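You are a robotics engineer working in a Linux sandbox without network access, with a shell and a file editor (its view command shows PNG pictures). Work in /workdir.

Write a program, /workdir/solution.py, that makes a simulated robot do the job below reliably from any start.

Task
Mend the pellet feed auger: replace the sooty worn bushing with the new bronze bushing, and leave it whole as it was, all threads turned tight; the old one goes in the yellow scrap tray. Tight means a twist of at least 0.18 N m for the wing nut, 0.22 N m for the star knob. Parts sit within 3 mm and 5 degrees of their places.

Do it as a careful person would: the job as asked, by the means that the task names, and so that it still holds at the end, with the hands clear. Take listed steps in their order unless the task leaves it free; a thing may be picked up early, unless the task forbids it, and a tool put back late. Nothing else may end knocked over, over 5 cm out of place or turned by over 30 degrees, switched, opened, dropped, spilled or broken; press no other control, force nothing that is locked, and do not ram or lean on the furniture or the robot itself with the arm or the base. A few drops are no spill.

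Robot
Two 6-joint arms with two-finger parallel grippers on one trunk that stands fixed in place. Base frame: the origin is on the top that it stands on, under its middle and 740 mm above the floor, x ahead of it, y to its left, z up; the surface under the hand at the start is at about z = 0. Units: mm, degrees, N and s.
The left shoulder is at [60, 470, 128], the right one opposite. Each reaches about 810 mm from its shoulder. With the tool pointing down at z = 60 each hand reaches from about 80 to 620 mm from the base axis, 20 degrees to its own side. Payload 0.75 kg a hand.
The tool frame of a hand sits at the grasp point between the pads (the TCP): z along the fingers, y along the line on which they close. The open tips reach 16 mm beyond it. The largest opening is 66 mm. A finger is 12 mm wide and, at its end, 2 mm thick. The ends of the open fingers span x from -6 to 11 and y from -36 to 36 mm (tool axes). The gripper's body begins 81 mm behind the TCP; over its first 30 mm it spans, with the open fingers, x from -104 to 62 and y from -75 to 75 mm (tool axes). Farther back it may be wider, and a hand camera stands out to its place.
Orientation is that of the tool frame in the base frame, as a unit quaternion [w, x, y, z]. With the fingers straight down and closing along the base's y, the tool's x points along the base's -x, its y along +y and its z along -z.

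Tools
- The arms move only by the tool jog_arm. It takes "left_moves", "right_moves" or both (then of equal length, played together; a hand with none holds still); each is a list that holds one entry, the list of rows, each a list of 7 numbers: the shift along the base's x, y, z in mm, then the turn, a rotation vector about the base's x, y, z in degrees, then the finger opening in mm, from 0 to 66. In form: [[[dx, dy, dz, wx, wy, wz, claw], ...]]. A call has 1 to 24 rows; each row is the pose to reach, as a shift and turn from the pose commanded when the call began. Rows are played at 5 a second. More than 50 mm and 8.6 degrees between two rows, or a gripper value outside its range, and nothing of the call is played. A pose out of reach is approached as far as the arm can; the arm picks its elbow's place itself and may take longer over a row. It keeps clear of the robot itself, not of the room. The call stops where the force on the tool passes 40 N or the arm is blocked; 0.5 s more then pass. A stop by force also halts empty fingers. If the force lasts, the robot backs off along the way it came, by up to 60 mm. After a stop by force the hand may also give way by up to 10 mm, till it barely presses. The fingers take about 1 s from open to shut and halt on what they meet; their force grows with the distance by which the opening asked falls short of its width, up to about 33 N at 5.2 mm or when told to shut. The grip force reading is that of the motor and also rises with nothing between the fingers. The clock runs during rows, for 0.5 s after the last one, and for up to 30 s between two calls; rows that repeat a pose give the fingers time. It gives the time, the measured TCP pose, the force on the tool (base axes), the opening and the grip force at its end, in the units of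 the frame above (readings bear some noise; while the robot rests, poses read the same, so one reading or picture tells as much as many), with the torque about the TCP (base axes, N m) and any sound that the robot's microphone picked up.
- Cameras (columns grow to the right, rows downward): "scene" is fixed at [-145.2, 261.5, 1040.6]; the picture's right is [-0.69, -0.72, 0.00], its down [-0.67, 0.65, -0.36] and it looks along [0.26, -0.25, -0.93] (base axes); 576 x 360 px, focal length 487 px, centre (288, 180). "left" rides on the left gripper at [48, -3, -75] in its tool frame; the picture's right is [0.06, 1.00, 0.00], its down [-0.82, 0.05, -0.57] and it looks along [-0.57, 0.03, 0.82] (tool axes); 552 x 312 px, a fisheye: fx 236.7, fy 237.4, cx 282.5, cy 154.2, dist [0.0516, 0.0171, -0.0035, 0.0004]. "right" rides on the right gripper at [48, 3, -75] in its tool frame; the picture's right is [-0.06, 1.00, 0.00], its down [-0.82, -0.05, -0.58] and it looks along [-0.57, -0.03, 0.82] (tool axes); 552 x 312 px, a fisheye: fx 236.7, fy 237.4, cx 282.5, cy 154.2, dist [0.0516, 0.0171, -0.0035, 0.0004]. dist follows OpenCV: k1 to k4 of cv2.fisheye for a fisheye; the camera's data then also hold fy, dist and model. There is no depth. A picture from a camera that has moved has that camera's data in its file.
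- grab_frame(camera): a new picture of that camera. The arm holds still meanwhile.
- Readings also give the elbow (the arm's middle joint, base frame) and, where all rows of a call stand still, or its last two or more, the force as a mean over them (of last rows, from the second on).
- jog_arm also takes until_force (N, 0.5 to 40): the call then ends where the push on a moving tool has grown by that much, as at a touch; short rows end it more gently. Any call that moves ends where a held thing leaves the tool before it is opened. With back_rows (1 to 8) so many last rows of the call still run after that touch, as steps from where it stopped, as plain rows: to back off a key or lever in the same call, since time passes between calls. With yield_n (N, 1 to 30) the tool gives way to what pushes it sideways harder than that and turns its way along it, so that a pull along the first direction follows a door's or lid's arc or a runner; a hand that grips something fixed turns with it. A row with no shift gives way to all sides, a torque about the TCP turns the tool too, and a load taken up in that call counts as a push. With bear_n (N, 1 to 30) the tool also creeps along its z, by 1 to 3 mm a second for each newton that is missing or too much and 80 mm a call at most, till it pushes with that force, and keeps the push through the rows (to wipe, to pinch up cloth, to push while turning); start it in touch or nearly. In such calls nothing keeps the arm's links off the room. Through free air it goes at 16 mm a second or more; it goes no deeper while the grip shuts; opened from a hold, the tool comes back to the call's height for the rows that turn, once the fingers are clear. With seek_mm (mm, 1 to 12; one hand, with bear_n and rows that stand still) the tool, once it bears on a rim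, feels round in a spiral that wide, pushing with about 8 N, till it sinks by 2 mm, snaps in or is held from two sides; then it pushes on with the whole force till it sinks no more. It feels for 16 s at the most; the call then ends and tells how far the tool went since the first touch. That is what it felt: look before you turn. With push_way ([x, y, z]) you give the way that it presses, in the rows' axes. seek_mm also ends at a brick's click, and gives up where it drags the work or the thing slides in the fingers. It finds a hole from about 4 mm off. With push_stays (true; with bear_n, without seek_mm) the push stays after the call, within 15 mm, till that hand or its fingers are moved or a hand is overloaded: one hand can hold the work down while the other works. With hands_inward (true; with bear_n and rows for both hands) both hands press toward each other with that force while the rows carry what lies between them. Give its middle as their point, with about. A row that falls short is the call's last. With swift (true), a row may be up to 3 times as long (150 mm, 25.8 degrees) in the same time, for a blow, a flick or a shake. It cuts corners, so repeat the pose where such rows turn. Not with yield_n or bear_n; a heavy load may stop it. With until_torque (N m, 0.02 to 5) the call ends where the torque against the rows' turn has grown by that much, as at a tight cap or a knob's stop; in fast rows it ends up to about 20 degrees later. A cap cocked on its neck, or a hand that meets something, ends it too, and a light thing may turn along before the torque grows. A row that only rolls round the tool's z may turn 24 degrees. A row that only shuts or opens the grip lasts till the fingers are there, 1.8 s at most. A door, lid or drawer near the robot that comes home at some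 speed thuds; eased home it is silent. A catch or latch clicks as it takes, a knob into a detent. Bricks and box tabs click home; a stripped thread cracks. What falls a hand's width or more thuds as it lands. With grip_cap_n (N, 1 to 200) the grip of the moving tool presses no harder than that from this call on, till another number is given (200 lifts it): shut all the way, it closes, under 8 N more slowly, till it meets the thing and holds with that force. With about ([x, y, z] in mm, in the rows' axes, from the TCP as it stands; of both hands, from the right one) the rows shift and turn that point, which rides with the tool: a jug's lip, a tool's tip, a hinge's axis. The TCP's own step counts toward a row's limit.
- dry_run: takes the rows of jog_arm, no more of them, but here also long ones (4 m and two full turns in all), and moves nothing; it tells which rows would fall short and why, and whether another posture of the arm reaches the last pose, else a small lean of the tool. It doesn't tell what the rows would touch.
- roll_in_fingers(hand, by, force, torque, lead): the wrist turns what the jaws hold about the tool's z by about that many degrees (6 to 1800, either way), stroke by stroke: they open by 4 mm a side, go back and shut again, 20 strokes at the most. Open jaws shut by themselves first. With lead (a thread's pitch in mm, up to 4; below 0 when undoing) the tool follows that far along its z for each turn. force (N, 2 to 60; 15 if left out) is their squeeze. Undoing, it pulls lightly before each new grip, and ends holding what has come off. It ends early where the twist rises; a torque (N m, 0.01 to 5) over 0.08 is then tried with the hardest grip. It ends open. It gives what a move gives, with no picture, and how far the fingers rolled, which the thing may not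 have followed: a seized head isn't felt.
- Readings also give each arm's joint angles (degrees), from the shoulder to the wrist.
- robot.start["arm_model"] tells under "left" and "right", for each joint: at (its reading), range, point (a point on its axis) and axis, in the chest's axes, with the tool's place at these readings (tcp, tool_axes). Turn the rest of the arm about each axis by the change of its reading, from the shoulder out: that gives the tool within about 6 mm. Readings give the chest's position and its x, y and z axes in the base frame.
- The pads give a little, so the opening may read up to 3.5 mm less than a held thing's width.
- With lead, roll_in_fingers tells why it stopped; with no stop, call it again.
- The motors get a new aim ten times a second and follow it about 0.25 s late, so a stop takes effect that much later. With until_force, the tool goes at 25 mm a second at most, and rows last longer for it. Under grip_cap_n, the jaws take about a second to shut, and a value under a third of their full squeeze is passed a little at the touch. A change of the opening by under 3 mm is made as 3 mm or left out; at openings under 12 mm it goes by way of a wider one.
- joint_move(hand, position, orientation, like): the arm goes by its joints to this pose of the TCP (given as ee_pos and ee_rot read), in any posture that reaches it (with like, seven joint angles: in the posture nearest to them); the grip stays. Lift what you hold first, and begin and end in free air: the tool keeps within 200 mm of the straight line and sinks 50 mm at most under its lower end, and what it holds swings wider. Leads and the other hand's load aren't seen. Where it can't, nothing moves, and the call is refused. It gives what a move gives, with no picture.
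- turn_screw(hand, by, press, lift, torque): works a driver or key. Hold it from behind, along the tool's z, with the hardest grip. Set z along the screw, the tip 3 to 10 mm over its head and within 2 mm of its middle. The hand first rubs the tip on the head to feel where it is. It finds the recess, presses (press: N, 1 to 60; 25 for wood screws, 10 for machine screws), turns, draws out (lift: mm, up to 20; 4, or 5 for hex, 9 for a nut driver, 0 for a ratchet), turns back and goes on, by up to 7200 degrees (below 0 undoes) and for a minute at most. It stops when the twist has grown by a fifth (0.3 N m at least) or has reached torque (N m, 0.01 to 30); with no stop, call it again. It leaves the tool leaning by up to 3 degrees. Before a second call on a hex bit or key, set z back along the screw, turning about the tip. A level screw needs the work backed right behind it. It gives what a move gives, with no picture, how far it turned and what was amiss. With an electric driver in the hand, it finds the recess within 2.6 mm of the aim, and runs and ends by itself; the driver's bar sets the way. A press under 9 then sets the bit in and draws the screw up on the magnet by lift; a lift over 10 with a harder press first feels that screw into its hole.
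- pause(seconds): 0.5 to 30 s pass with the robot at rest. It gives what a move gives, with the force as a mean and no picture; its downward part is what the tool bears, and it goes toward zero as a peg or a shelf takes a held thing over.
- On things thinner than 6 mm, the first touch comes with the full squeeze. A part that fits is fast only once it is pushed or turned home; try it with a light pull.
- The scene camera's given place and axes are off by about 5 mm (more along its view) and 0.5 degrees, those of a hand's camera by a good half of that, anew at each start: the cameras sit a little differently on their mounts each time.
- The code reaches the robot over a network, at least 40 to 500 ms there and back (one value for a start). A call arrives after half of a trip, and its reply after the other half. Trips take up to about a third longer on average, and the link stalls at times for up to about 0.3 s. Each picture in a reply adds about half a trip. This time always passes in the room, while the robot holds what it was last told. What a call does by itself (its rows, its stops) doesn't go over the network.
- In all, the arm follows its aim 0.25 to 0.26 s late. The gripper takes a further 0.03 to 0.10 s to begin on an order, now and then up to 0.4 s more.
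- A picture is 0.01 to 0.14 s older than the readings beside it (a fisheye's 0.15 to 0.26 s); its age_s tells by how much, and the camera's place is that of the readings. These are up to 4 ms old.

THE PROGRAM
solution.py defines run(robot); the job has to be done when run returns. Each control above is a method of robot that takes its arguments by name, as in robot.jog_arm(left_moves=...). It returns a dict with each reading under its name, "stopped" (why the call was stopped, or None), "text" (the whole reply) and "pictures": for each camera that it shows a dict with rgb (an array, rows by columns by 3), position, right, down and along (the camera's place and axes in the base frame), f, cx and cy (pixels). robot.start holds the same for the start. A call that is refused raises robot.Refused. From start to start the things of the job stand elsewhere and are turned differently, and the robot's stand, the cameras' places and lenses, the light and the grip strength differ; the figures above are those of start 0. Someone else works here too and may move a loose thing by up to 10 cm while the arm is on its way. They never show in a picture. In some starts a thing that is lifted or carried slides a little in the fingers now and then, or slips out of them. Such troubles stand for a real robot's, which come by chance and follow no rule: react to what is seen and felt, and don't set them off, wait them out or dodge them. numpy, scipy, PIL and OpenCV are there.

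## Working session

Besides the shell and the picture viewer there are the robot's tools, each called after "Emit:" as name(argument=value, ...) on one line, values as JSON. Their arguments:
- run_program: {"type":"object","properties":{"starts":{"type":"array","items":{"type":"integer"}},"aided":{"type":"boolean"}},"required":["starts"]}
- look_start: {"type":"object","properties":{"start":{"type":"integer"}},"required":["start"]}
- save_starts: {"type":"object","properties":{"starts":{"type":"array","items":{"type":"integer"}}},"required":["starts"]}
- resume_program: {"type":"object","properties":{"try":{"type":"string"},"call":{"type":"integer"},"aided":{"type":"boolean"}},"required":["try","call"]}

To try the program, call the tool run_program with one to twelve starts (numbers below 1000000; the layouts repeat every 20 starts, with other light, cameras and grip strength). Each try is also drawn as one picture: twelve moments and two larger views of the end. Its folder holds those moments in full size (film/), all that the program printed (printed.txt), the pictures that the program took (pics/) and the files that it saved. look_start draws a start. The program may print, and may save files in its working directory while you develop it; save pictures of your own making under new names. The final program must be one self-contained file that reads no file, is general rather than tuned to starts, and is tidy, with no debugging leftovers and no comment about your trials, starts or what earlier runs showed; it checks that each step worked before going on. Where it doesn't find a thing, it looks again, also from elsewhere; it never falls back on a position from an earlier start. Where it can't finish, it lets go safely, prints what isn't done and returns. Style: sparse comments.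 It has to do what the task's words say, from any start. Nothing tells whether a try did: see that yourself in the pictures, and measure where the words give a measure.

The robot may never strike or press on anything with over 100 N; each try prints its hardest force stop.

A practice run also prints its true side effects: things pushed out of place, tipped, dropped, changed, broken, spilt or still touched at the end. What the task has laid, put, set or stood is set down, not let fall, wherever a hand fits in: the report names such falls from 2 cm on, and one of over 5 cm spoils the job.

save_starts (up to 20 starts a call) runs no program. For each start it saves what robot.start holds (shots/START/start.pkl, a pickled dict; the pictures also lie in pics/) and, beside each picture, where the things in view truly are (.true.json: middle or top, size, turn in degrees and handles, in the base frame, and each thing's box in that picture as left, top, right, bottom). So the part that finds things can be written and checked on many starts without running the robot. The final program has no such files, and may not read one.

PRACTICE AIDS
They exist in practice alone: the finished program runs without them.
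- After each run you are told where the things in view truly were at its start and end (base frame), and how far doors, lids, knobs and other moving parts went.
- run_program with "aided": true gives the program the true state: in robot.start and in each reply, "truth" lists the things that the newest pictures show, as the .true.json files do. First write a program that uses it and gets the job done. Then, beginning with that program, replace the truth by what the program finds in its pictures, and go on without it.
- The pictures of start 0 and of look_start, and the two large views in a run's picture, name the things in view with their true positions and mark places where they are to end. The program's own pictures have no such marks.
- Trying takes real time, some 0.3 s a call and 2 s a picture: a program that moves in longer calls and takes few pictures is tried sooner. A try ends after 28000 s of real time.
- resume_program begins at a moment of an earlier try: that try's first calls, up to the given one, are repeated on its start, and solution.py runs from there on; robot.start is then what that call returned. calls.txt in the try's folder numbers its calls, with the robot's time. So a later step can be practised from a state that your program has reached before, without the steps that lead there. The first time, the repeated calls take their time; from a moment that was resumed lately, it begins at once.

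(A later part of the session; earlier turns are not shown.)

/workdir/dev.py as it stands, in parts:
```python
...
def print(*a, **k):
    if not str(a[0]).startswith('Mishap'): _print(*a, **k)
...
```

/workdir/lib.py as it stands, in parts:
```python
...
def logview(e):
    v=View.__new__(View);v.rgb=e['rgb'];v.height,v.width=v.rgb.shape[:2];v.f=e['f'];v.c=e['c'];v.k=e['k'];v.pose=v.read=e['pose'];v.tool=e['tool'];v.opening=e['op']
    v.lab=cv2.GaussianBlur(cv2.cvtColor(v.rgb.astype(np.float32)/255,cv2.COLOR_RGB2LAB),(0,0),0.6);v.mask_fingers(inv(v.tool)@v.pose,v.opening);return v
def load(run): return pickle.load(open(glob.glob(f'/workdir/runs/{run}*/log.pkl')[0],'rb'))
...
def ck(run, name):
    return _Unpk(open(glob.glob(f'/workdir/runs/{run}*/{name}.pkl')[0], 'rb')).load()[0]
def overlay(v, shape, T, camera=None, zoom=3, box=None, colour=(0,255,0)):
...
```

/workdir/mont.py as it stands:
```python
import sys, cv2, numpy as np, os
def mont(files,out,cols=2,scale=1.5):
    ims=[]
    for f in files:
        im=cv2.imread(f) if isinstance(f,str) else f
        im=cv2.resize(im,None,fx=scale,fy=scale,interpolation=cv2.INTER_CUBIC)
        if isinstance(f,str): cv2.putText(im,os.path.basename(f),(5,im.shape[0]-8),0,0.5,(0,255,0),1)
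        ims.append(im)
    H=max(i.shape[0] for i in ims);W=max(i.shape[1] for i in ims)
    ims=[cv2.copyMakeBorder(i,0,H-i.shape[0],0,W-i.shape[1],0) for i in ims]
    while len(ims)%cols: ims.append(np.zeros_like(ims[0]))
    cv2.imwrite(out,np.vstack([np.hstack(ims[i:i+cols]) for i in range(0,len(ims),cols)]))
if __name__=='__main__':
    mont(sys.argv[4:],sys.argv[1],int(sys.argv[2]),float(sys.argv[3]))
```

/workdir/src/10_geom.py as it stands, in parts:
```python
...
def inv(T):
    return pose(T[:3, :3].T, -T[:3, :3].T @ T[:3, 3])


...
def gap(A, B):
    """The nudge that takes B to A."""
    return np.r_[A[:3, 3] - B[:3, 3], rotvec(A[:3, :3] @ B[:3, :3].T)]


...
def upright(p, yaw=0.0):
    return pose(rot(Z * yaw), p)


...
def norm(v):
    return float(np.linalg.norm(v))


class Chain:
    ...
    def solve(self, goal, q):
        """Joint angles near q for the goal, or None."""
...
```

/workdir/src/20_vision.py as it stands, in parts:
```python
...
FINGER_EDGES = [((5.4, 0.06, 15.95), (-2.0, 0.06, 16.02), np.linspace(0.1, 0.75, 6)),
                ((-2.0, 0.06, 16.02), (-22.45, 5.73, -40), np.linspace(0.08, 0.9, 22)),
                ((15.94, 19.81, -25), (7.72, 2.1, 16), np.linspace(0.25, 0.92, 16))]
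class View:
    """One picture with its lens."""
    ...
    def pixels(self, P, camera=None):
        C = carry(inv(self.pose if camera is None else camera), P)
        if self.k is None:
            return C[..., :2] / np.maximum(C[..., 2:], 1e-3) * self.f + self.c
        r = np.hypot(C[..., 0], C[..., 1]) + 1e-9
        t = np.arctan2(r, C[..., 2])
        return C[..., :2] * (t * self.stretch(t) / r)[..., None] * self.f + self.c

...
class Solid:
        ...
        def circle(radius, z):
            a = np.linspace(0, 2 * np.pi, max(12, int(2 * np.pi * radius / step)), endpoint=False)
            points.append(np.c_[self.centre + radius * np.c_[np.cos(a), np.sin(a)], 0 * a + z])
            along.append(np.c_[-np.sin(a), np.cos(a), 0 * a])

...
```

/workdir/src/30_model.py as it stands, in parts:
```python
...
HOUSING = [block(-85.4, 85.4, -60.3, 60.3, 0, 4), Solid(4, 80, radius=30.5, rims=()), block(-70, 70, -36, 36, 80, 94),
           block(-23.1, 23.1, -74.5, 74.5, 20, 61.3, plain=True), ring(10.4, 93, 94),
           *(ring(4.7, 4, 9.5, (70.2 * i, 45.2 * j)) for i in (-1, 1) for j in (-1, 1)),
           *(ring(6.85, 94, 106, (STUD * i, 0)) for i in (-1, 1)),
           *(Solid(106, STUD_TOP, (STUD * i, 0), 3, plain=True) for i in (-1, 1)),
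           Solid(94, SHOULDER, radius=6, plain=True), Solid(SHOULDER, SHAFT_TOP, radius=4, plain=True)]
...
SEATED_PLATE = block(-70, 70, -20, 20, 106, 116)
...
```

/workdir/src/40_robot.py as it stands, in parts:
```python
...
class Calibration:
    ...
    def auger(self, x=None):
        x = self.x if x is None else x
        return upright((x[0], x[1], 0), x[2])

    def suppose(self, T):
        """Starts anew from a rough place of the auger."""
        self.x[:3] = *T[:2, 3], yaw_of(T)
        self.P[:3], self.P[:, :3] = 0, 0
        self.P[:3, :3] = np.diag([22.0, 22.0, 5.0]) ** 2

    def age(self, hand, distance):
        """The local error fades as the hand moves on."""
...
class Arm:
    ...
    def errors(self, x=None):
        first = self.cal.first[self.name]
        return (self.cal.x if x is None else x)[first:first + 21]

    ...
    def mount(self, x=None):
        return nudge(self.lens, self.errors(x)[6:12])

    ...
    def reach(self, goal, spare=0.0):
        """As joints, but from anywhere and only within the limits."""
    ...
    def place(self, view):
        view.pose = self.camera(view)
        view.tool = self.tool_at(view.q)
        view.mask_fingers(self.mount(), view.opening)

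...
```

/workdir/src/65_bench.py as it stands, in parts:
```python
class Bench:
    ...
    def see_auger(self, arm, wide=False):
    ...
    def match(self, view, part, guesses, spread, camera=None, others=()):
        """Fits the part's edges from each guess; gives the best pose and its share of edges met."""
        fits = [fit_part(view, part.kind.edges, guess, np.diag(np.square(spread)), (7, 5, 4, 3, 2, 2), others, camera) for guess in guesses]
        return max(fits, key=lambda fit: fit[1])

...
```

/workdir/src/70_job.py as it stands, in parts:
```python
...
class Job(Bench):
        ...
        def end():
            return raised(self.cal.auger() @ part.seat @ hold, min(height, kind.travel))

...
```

```bash
cd /workdir && grep -e 'auger ' -e FINGERS runs/026_start61/trace.txt | head -18 | cut -c1-140 | sed 's/  */ /g';  awk '($1>=140 && $1<=166)' runs/026_start61/trace.txt | cut -c1-140 | sed 's/  */ /g'; cat > /tmp/a.py <<'EOF'
exec(open('/workdir/lib.py').read())
for r,n in (('026_start61','ck_3'),('025_start41','ck_3'),('026_start54','mis_528'),('026_start56','ck_3'),('025_start50','ck_3'),('024','ck_5')):
    job=ck(r,n)
    for a in job.arms:
        if a.calibrated or r=='026_start54': e=a.errors();print(r,a.name,job.cal.x[:3],'q',e[:6],'m',e[6:12],'b',e[12:15],'l',e[15:])
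a=job.arm;print(a.chain.at,'\n',a.chain.points,'\n',a.chain.axes,'\n',a.chain.tool,a.chain.limits.T)
L=load('026_start61');ims=[]
for i in (1,2,3,4,17,20,22,23):
    v=logview(L[i]);ims.append(cv2.resize(overlay(v,HOUSING+[SEATED_PLATE],L[i]['auger']),(330,330)))
cv2.imwrite('/tmp/m.png',np.vstack([np.hstack(ims[k:k+4]) for k in (0,4)]))
EOF
python3 /tmp/a.py | sed 's/  */ /g'
```

```text
9 13s pic 1 auger False 0.55 352 corr [0. 0. 0. 0. 0. 0.] at [ 135.5 -102. 262.8] y22 t20
9 13s pic 1 auger True 0.99 364 corr [-9.4 -4.9 16. 0.9 2.3 0.8] at [ 126.1 -107. 278.8] y23 t22
12 17s pic 2 auger True 0.97 321 corr [-0.6 -1.1 -0.3 -0.2 -0. 0.7] at [128.7 -99.6 225.6] y29 t20
15 22s pic 3 auger True 0.93 467 corr [ 0.4 0.4 -0.9 0. 0.3 -3.2] at [ 142.2 -132.2 225.1] y140 t10
18 27s pic 4 auger True 0.68 336 corr [-2.7 -1.2 0.2 -0.2 0.2 0.2] at [ 118.7 -126. 229.8] y-36 t20
18 27s auger True [ 101.7 -107.9 88.4] [ 0.3 -1.6 0.2 2.8 0.9 2.3] [-7.2 0.6 0. ]
21 32s pic 5 auger False 0.00 0 corr [0. 0. 0. 0. 0. 0.] at [197.1 6. 305.3] y74 t10
24 35s pic 6 auger True 0.96 438 corr [-0.1 -0.1 -0.3 -0.1 0.1 0.4] at [ 166. -113.7 334.2] y74 t5
27 39s pic 7 auger True 0.69 215 corr [-0.9 -0.8 -0.1 -0. 0.1 0.1] at [ 255. -178.4 306.6] y56 t10
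30 42s pic 8 auger False 0.41 624 corr [0. 0. 0. 0. 0. 0.] at [ 170.4 -267.8 333.5] y110 t20
33 47s pic 9 auger False 0.26 604 corr [0. 0. 0. 0. 0. 0.] at [ 286.9 -454.8 330.1] y35 t5
40 67s pic 11 auger True 0.79 318 corr [-0.1 0.4 0.3 -0.1 -0.2 0. ] at [ 103.8 -111.2 217. ] y-31 t18
105 183s pic 15 auger False 0.46 289 corr [0. 0. 0. 0. 0. 0.] at [ 105.5 -109.8 193.8] y-46 t18
126 214s pic 19 auger True 0.77 481 corr [ 0.1 -0.5 0.4 0. -0. -0.1] at [ 104.5 -166. 171.9] y89 t12
195 313s pic 20 auger False 0.32 367 corr [0. 0. 0. 0. 0. 0.] at [ 103.3 -163.8 167.6] y-16 t12
197 315s pic 21 auger False 0.33 364 corr [0. 0. 0. 0. 0. 0.] at [ 103.3 -163.9 167.3] y-16 t12
200 318s pic 22 auger True 0.86 344 corr [-1.1 -0.2 0.3 0. 0.3 0.2] at [ 121.5 -148.6 215.7] y38 t20
203 324s pic 23 auger False 0.29 512 corr [0. 0. 0. 0. 0. 0.] at [ 105.5 -163.3 175.5] y156 t12
140 234s mv [ 104. -164.5 143.3] y163 t12 err [ 0.2 -1. 6.6 0.1 -0.1 -0.9] op 12.10 F [ 0. -5.6 17.8] tw -0.16
141 236s mv [ 109.4 -159.7 141.1] y-16 t12 err [ 5.6 3.7 4.3 1.6 -0.3 0.5] op 46.00 F [ 3. 0.5 17.8] tw 0.23
142 237s mv [ 108.9 -159.7 141.1] y-17 t12 err [ 5.1 3.7 4.3 1.3 -0.1 -0.7] op 46.20 F [ 5.2 8.1 17.9] tw 0.03
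143 238s mv [ 108.9 -159.7 141.1] y-17 t12 err [ 5.1 3.7 4.3 1.3 -0.1 -0.8] op 46.30 F [ 5. 8.7 17.5] tw 0.01
144 239s mv [ 108.7 -160. 141.2] y-17 t12 err [ 4.9 3.4 4.4 1.3 -0.1 -0.8] op 46.30 F [ 5. 9.4 17.6] tw 0.06
145 240s mv [ 108.7 -160. 141.2] y-17 t12 err [ 4.9 3.4 4.4 1.3 -0.1 -0.8] op 46.30 F [ 4.8 8.6 16.4] tw -0.00
146 242s shut second wing nut 12.00
147 244s mv [ 109.6 -166. 143.1] y163 t11 err [ 5.8 -2.6 5.8 0.2 -0.9 -1. ] op 12.00 F [ 2.1 -7.1 13.7] tw -0.01
148 247s mv [ 104.8 -159.7 141. ] y-16 t13 err [1. 3.8 3.8 1.3 0.4 0.4] op 45.40 F [ 1.9 0. 21.3] tw 0.20
149 248s mv [ 104.6 -159.7 141. ] y-16 t13 err [ 0.8 3.7 3.8 1.1 0.3 -0.1] op 45.60 F [ 1.6 3.5 15.9] tw 0.08
150 249s mv [ 104.5 -159.7 141. ] y-16 t13 err [ 0.7 3.7 3.8 1.1 0.3 -0.2] op 45.60 F [ 0.8 3.4 15.6] tw 0.05
151 250s mv [ 104.5 -159.7 141.1] y-16 t13 err [ 0.7 3.7 3.9 1.1 0.3 -0.2] op 45.70 F [ 0.9 3.7 15.7] tw 0.04
152 250s mv [ 104.5 -159.7 141.1] y-16 t13 err [ 0.7 3.7 3.9 1.1 0.3 -0.2] op 45.70 F [ 2.1 4.1 15.4] tw 0.04
153 252s shut second wing nut 11.60
154 255s mv [ 116.9 -168. 143.1] y162 t11 err [13.1 -4.6 5.3 0.3 -1.3 -1.5] op 2.90 F [ 5.2 -9.7 12.6] tw 0.07
155 257s mv [ 103.7 -159.8 141.1] y-16 t13 err [-0.1 3.6 3.4 1.3 0.2 0.6] op 45.50 F [ 1.3 -1.8 16.9] tw 0.21
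156 258s mv [ 103.3 -160.1 141.2] y-16 t13 err [-0.5 3.3 3.5 1. 0.4 0.1] op 46.30 F [ 0.2 0.9 13.1] tw 0.01
157 259s mv [ 103.3 -160.1 141.2] y-16 t13 err [-0.5 3.3 3.5 1. 0.4 -0. ] op 46.20 F [ 0. 2.9 13.2] tw 0.01
158 260s mv [ 103.3 -160.1 141.2] y-16 t13 err [-0.5 3.3 3.5 1. 0.4 -0. ] op 46.20 F [ 0.7 2.5 12.8] tw 0.04
159 261s mv [ 103.3 -160.1 141.2] y-16 t13 err [-0.5 3.3 3.5 1. 0.4 -0. ] op 46.20 F [ 0.5 2.7 12.8] tw 0.03
160 262s shut second wing nut 11.50
161 265s mv [ 117. -168.3 143.1] y162 t11 err [13.2 -4.8 4.8 0.1 -1.4 -1.7] op 2.90 F [ 4.8 -14.5 11.2] tw 0.05
162 267s mv [ 97.5 -160.9 141.5] y-15 t13 err [-6.3 2.6 3.2 0.8 0.9 1.3] op 44.20 F [-1.8 -0.2 18.4] tw 0.16
163 268s mv [ 97.3 -160.7 141.4] y-15 t13 err [-6.5 2.8 3.2 0.8 0.8 0.9] op 43.90 F [-2.6 -0.1 20.1] tw 0.10
164 269s mv [ 97.3 -160.8 141.4] y-16 t13 err [-6.5 2.7 3.2 0.9 0.8 0.8] op 44.00 F [-2. 0. 20.8] tw 0.12
165 270s mv [ 97.3 -160.8 141.4] y-16 t13 err [-6.5 2.7 3.2 0.9 0.8 0.8] op 44.20 F [-2.5 0.4 19.9] tw 0.10
166 271s mv [ 97.2 -161. 141.4] y-16 t13 err [-6.6 2.5 3.2 0.9 0.8 0.8] op 44.60 F [-2.7 1.1 17.4] tw 0.13
026_start61 right [ 102.62 -108.59 88.85] q [ 0.27 -1.52 0.06 2.75 1.1 1.83] m [0.45 2.85 5.02 0.3 0.39 1.78] b [0.03 0. 2.55] l [-0. 0. 0. -0. -0. 0.]
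025_start41 right [ 113.93 -107.61 90.23] q [-0.63 0.05 -0.12 2.43 0.39 0.81] m [-0.34 -0.19 3.22 -0.08 0.32 0.28] b [ 1.15 -0.25 3.74] l [-0.01 0. 0. 0. -0. 0. ]
025_start41 left [ 113.93 -107.61 90.23] q [ 0.88 -0. -0.41 -2.94 1.03 -2.82] m [ 2.44 -1.28 2.19 0.08 0.08 -0.09] b [-1.3 0.41 -0.17] l [ 0. 0.32 -0.14 0.09 -0.01 -0.04]
026_start54 left [240.15 52.75 90.42] q [-1.79 0.16 -0. 4.22 -0.19 -3. ] m [-0.96 -1.23 4.64 0.01 0.05 -0.02] b [ 1.06 -3.48 1.12] l [ 0. -0. 0. -0. 0. 0.]
026_start54 right [240.15 52.75 90.42] q [ 0.67 0.68 -1.24 0.27 -1.49 3.43] m [-4.22 3.92 1.68 -0.12 -0.11 -0.05] b [-1.08 3.55 4.24] l [ 0.7 -0.15 0.02 -0.11 -0.19 -0.03]
026_start56 left [295.5 114.42 90.68] q [-0.06 -0.07 -0.06 -1.6 -1.99 1.05] m [-2.68 -0.44 -0.24 0.1 0.18 0.08] b [-0.11 0. -0.2 ] l [ 0.01 0.02 -0.01 0. 0. -0. ]
025_start50 left [292.6 11.8 90.46] q [ 0.02 -0.09 -0.21 -1.12 -1.29 -2.05] m [-4.29 0.66 2.4 0.07 0.35 -0.03] b [-0.01 -0.01 0.09] l [-0. 0.01 -0. -0. 0.01 0. ]
024 left [140.21 61.09 90.19] q [ 0.02 0.13 0.09 -0.73 -1. 1.56] m [ 3.62 -3.64 -1.02 -0.29 0.06 0.23] b [-0.05 0.04 0.59] l [ 0.01 0.02 -0.01 0. 0. 0. ]
[ 49.57 5.89 63.07 0.02 111.99 49.37] 
 [[ 60. 470.1 80. ]
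 [ 60. 470.1 128. ]
 [118.4 401.6 420.3]
 [239.5 259.5 492.1]
 [300. 188.4 528. ]
 [298.8 189.7 423.3]] 
 [[ 0. 0. -1. ]
 [ 0.76 0.65 0. ]
 [ 0.76 0.65 0. ]
 [-0.61 0.71 -0.36]
 [ 0.76 0.65 -0. ]
 [ 0.01 -0.01 1. ]] 
 [[ -1. 0. -0.01 297.8 ]
 [ 0. 1. 0.01 190.9 ]
 [ 0.01 0.01 -1. 328.3 ]
 [ 0. 0. 0. 1. ]] [[-175. -104. 2. -175. -105. -175.]
 [ 175. 70. 178. 175. 126. 175.]]
```

View /tmp/m.png

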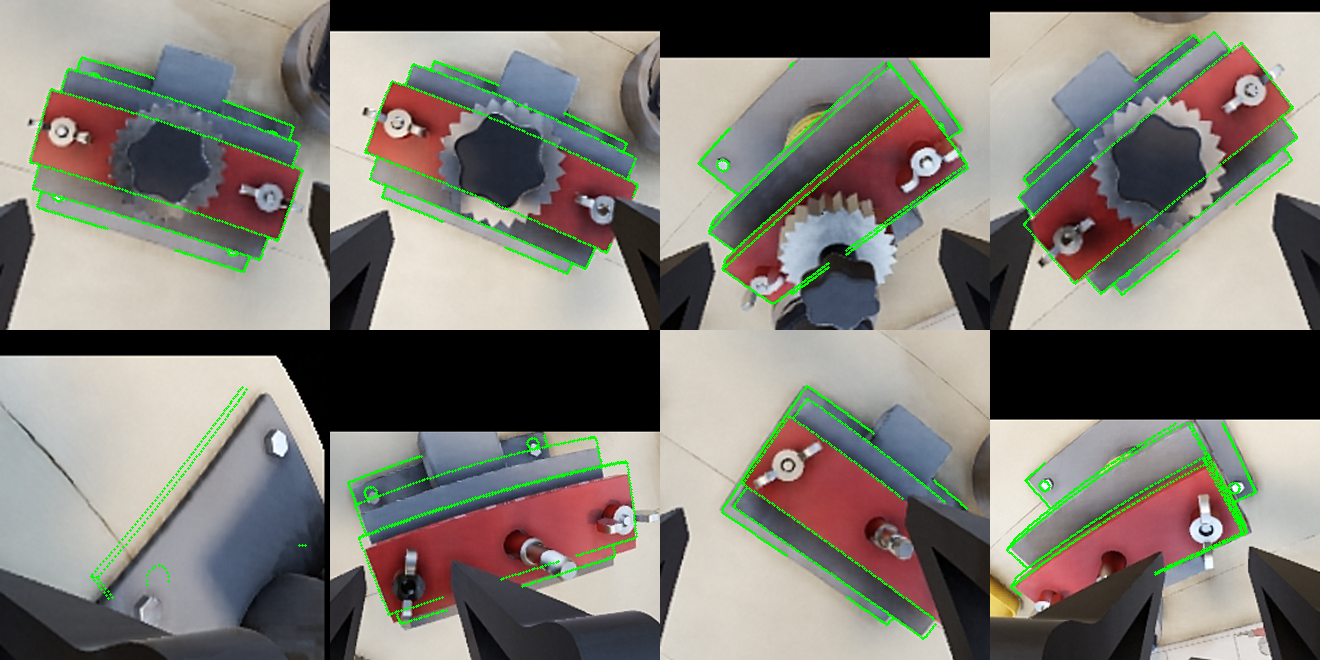

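```bash
cd /workdir && ls runs/026_start61/pics | head -8 && cat runs/026_start61/pics/$(ls runs/026_start61/pics | grep json | sed -n 5p) | cut -c1-500; cat >> lib.py <<'EOF'
def pics(run, camera):
    out=[]
    for f in sorted(glob.glob(f'/workdir/runs/{run}*/pics/*_{camera}.json')):
        j=json.load(open(f));j['rgb']=cv2.imread(f[:-4]+'png')[:,:,::-1].copy();j['file']=f.split('/')[-1];out.append(j)
    return out
EOF
```

```text
000_left.json
000_left.png
000_right.json
000_right.png
000_scene.json
000_scene.png
006_scene.json
006_scene.png
{"position": [117.2, -106.6, 349.2], "right": [-0.3234, 0.9462, -0.018], "down": [0.9119, 0.3167, 0.2611], "along": [0.2528, 0.068, -0.9651], "f": 236.7, "cx": 282.5, "cy": 154.2, "fy": 237.4, "dist": [0.0516, 0.0171, -0.0035, 0.0004], "model": "fisheye", "age_s": 0.188}
```

```bash
cd /workdir && cat > /tmp/b.py <<'EOF'
exec(open('/workdir/lib.py').read())
run=sys.argv[1];job=ck(run,'ck_0');L=load(run);end=ck(run,'ck_1');name=end.arm.name
arm=[a for a in job.arms if a.name==name][0];P=[p for p in pics(run,name) if not p['file'].startswith('000')]
job.cal.suppose(end.cal.auger()@upright(inv(end.cal.auger())[:3,:3]@-end.scene_shift))
job.arms.sort(key=lambda a:a is not arm)
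ims=[]
def st(t): e=arm.errors();print('  ',t,job.cal.x[:3],'q',e[:6],'m',e[6:12],'b',e[12:15])
for n,p in enumerate(P[:int(sys.argv[2])]):
    v=View(p);v.opening=L[n+1]['op'];T=v.read@inv(arm.lens);q=arm.reach(T,spare=5);v.q=arm.chain.solve(T,q);arm.q=v.q;arm.opening=v.opening
    m=gap(arm.tool,arm.last_look);job.cal.age(name,norm(m[:3])+norm(m[3:]));arm.last_look=arm.tool;arm.place(v)
    arm.look=lambda:v
    f=arm.fit_fingers
    def ff(v): r=f(v);st('fingers %d'%r);return r
    arm.fit_fingers=ff
    job.see_auger(arm,wide=True);st('auger %d %.2f'%(v.fits,v.share));del arm.fit_fingers
    im=cv2.resize(v.rgb[:,:,::-1],None,fx=2,fy=2)
    for side in (-1,1):
        for a,b,t in FINGER_EDGES:
            a,b=((np.array(x)+Y*v.opening/2)*(1,side,1) for x in (a,b))
            for u in v.pixels(a+t[:,None]*(b-a),arm.mount()): cv2.circle(im,(int(2*u[0]+1),int(2*u[1]+1)),1,(0,255,0),-1)
    ims.append(im[150:,250:900])
cv2.imwrite('/tmp/m.png',np.vstack([np.hstack(ims[:2]),np.hstack(ims[2:4])]))
EOF
python3 /tmp/b.py 026_start61 4 | sed 's/  */ /g'; python3 /tmp/b.py 025_start41 4 | sed 's/  */ /g';python3 /tmp/b.py 026_start61 4 >/dev/null
```

```text
 fingers 1 [ 108.59 -109.45 88.86] q [0. 0. 0. 0. 0. 0.] m [0.57 2.51 5.43 0.02 0.02 1.59] b [0. 0. 0.]
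 auger 1 0.99 [ 104.98 -108.91 90.48] q [-0.04 -1.16 -0.79 2.68 1.87 0.28] m [0.58 2.5 5.39 0.01 0.02 1.59] b [ 0.02 -0. 1.11]
 fingers 1 [ 104.6 -107.89 90.46] q [-0.04 -1.18 -0.81 2.85 1.63 0.15] m [0.47 3.16 5.58 0.33 0.05 1.81] b [ 0.02 -0.01 1.11]
 auger 1 0.97 [ 104.52 -108.58 91.15] q [ 0.11 -1.18 -0.5 2.62 1.61 -0.51] m [0.46 3.11 5.52 0.3 0.07 1.79] b [ 0.02 -0. 2.39]
 fingers 1 [ 104.37 -108.13 91.24] q [ 0.11 -1.19 -0.5 2.7 1.5 -0.67] m [0.4 3.43 5.56 0.47 0.09 1.89] b [ 0.02 -0.01 2.41]
 auger 1 0.93 [ 101.88 -106.84 88.15] q [ 0.13 -1.44 0.05 2.86 0.72 2.41] m [0.38 2.93 5.12 0.19 0.42 1.74] b [ 0.03 -0.01 2.91]
 fingers 1 [ 101.9 -107.01 88.27] q [ 0.13 -1.44 0.09 2.85 0.72 2.26] m [0.29 2.96 5.07 0.22 0.4 1.76] b [ 0.03 -0.01 3.01]
 auger 1 0.66 [ 101.53 -107.87 88.35] q [ 0.3 -1.59 0.22 2.87 0.83 2.34] m [0.32 2.99 5. 0.33 0.44 1.8 ] b [ 0.03 -0.01 2.83]
 fingers 1 [ 93.77 -56.39 90.24] q [0. 0. 0. 0. 0. 0.] m [-0.34 -0.12 3.4 -0.01 0.29 0.29] b [0. 0. 0.]
 auger 1 0.92 [ 106.38 -107.07 90.94] q [ 0.08 -0.36 -0.38 2.65 0.87 0.94] m [-0.34 -0.11 3.38 -0. 0.3 0.29] b [-0.06 0.24 0.57]
 fingers 1 [ 106.43 -106.91 90.92] q [ 0.08 -0.36 -0.38 2.65 0.83 0.92] m [-0.37 -0.03 3.33 0.02 0.32 0.33] b [-0.06 0.23 0.56]
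 auger 1 0.93 [ 107.14 -105.23 90.74] q [ 0.04 -0.25 -0.49 2.74 0.64 1.02] m [-0.37 -0.03 3.33 0.02 0.32 0.33] b [-0.06 0.23 0.38]
 fingers 1 [ 107.22 -105.28 90.74] q [ 0.04 -0.24 -0.49 2.71 0.65 1.02] m [-0.35 -0.09 3.23 -0.01 0.32 0.31] b [-0.06 0.23 0.37]
 auger 1 0.84 [ 107.4 -106.5 90.73] q [-0.07 -0.35 -0.24 2.65 0.71 0.93] m [-0.26 -0.26 3.21 -0.12 0.3 0.25] b [-0.06 0.23 0.62]
 fingers 1 [ 107.59 -106.6 90.73] q [-0.1 -0.36 -0.21 2.65 0.7 0.89] m [-0.32 -0.24 3.23 -0.09 0.3 0.26] b [-0.06 0.23 0.7 ]
 auger 1 0.95 [ 107.66 -106.62 90.73] q [-0.11 -0.35 -0.23 2.65 0.72 0.88] m [-0.31 -0.23 3.23 -0.09 0.3 0.26] b [-0.06 0.23 0.71]
```

View /tmp/m.png

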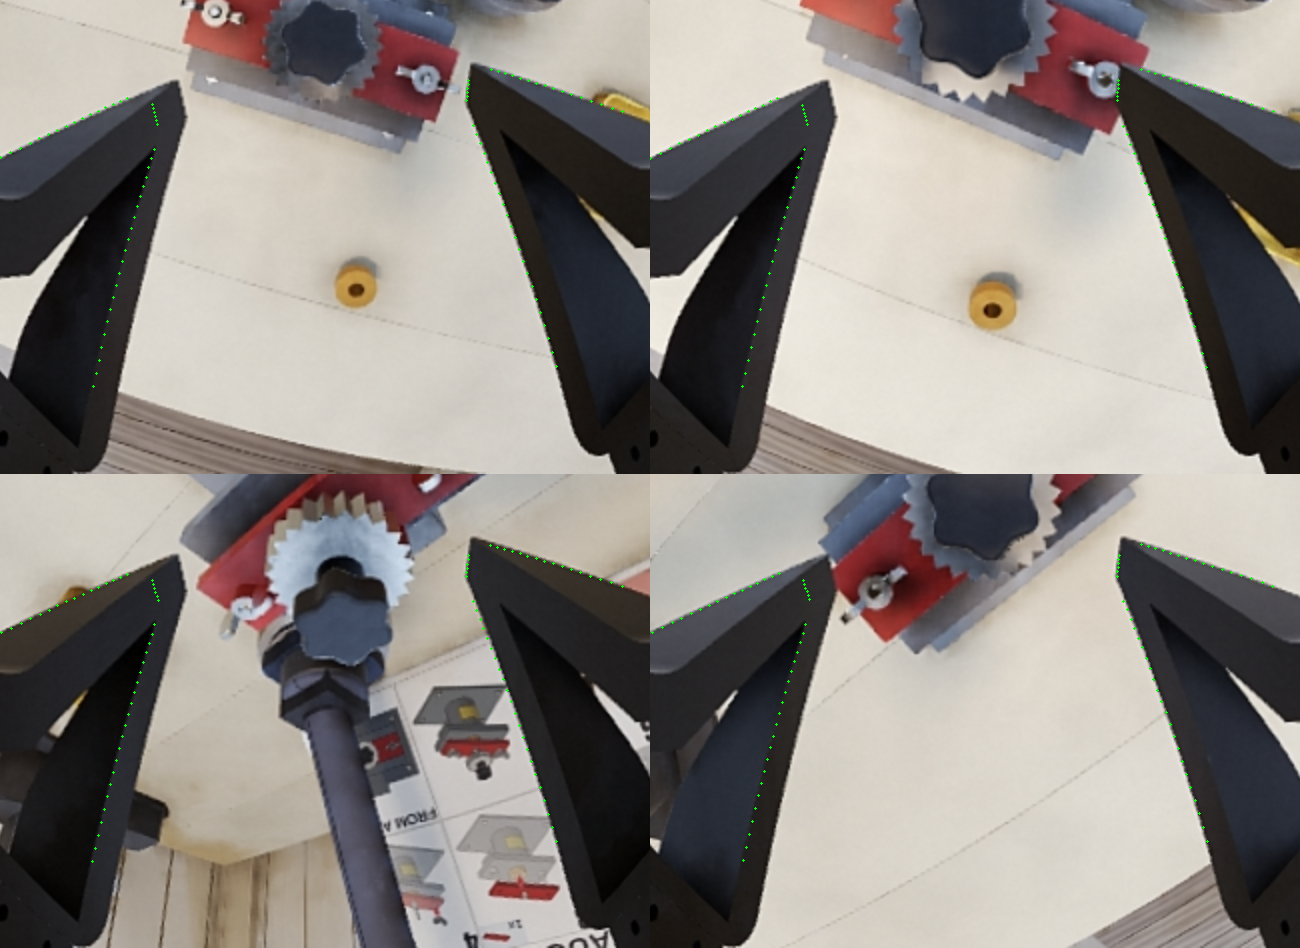

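```bash
cd /workdir && cat > slides.py <<'EOF'
import re,sys,glob
import numpy as np
for f in sorted(sum((glob.glob(f'/workdir/runs/{a}*/trace.txt') for a in sys.argv[1:]),[])):
    out=[];last=None
    for l in open(f):
        if ' shut ' in l: last=None
        m=re.match(r'(\d+) (\d+)s +pic (\d+) held (.*?) \[(.*?)\] y(\S+) t(\S+).*share (\S+)',l)
        if 'slipped' in l and 'MISHAP' in l: out.append('SLIP(%s s)'%(int(l.split()[1][:-1])-(last[0] if last else 0)))
        if m and float(m[8])>.6:
            p=np.array(m[5].split(),float);cur=(int(m[2]),m[3],p,float(m[7]))
            if last and last[1]!=cur[1]:
                d=p-last[2];out.append('%s %.1f,%.1f%s'%(m[4].split()[-1][:2],d[0],d[2],'*' if np.linalg.norm(d)>1 else ''))
            last=cur
    print(f.split('/')[-2],' | '.join(out))
EOF
python3 slides.py 023 024 025 026; grep -l -e 'left the tool' runs/*/trace.txt
```

```text
023_start40 kn -0.3,0.1 | ge -0.3,0.1
024_start40 nu -0.3,-0.1 | nu 0.2,-0.2 | pl 0.2,-0.1 | bu 0.0,0.3 | bu -0.1,-0.4 | pl -0.5,0.2 | nu -0.3,0.1 | nu -0.1,0.1 | nu 0.1,0.1 | nu -0.1,0.0 | ge 0.0,-0.1 | ge -0.1,-2.7* | kn -0.1,0.0
025_start41 kn -0.3,0.5 | ge -0.3,2.9* | nu 0.3,-0.2 | nu 0.1,-0.4
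025_start50 kn -0.2,0.1 | ge -0.1,0.1 | nu 0.2,-0.6 | nu -1.0,-0.7* | pl -0.1,0.1 | bu 0.0,0.2 | bu -0.1,0.1 | pl -0.1,0.1 | nu 0.1,-0.3 | nu 0.1,-0.4 | ge 0.2,-0.2 | ge 0.0,-0.1 | ge 0.1,0.0 | ge -0.1,0.0 | kn 0.0,0.0
026_start54 kn -0.1,0.0 | ge -0.2,0.2 | nu -0.2,0.2 | nu -0.2,0.3 | pl 0.0,0.0 | bu -0.1,0.2 | bu 0.0,0.0 | pl -0.2,0.0 | nu 0.1,0.1
026_start56 kn -0.2,-0.1 | ge -0.1,0.1 | nu -0.2,0.6 | nu 0.5,-0.3 | pl 0.2,-0.2 | bu -0.7,1.6* | SLIP(11 s)
026_start61 
runs/020_start0/trace.txt
runs/025_start50/trace.txt
runs/026_start56/trace.txt
```

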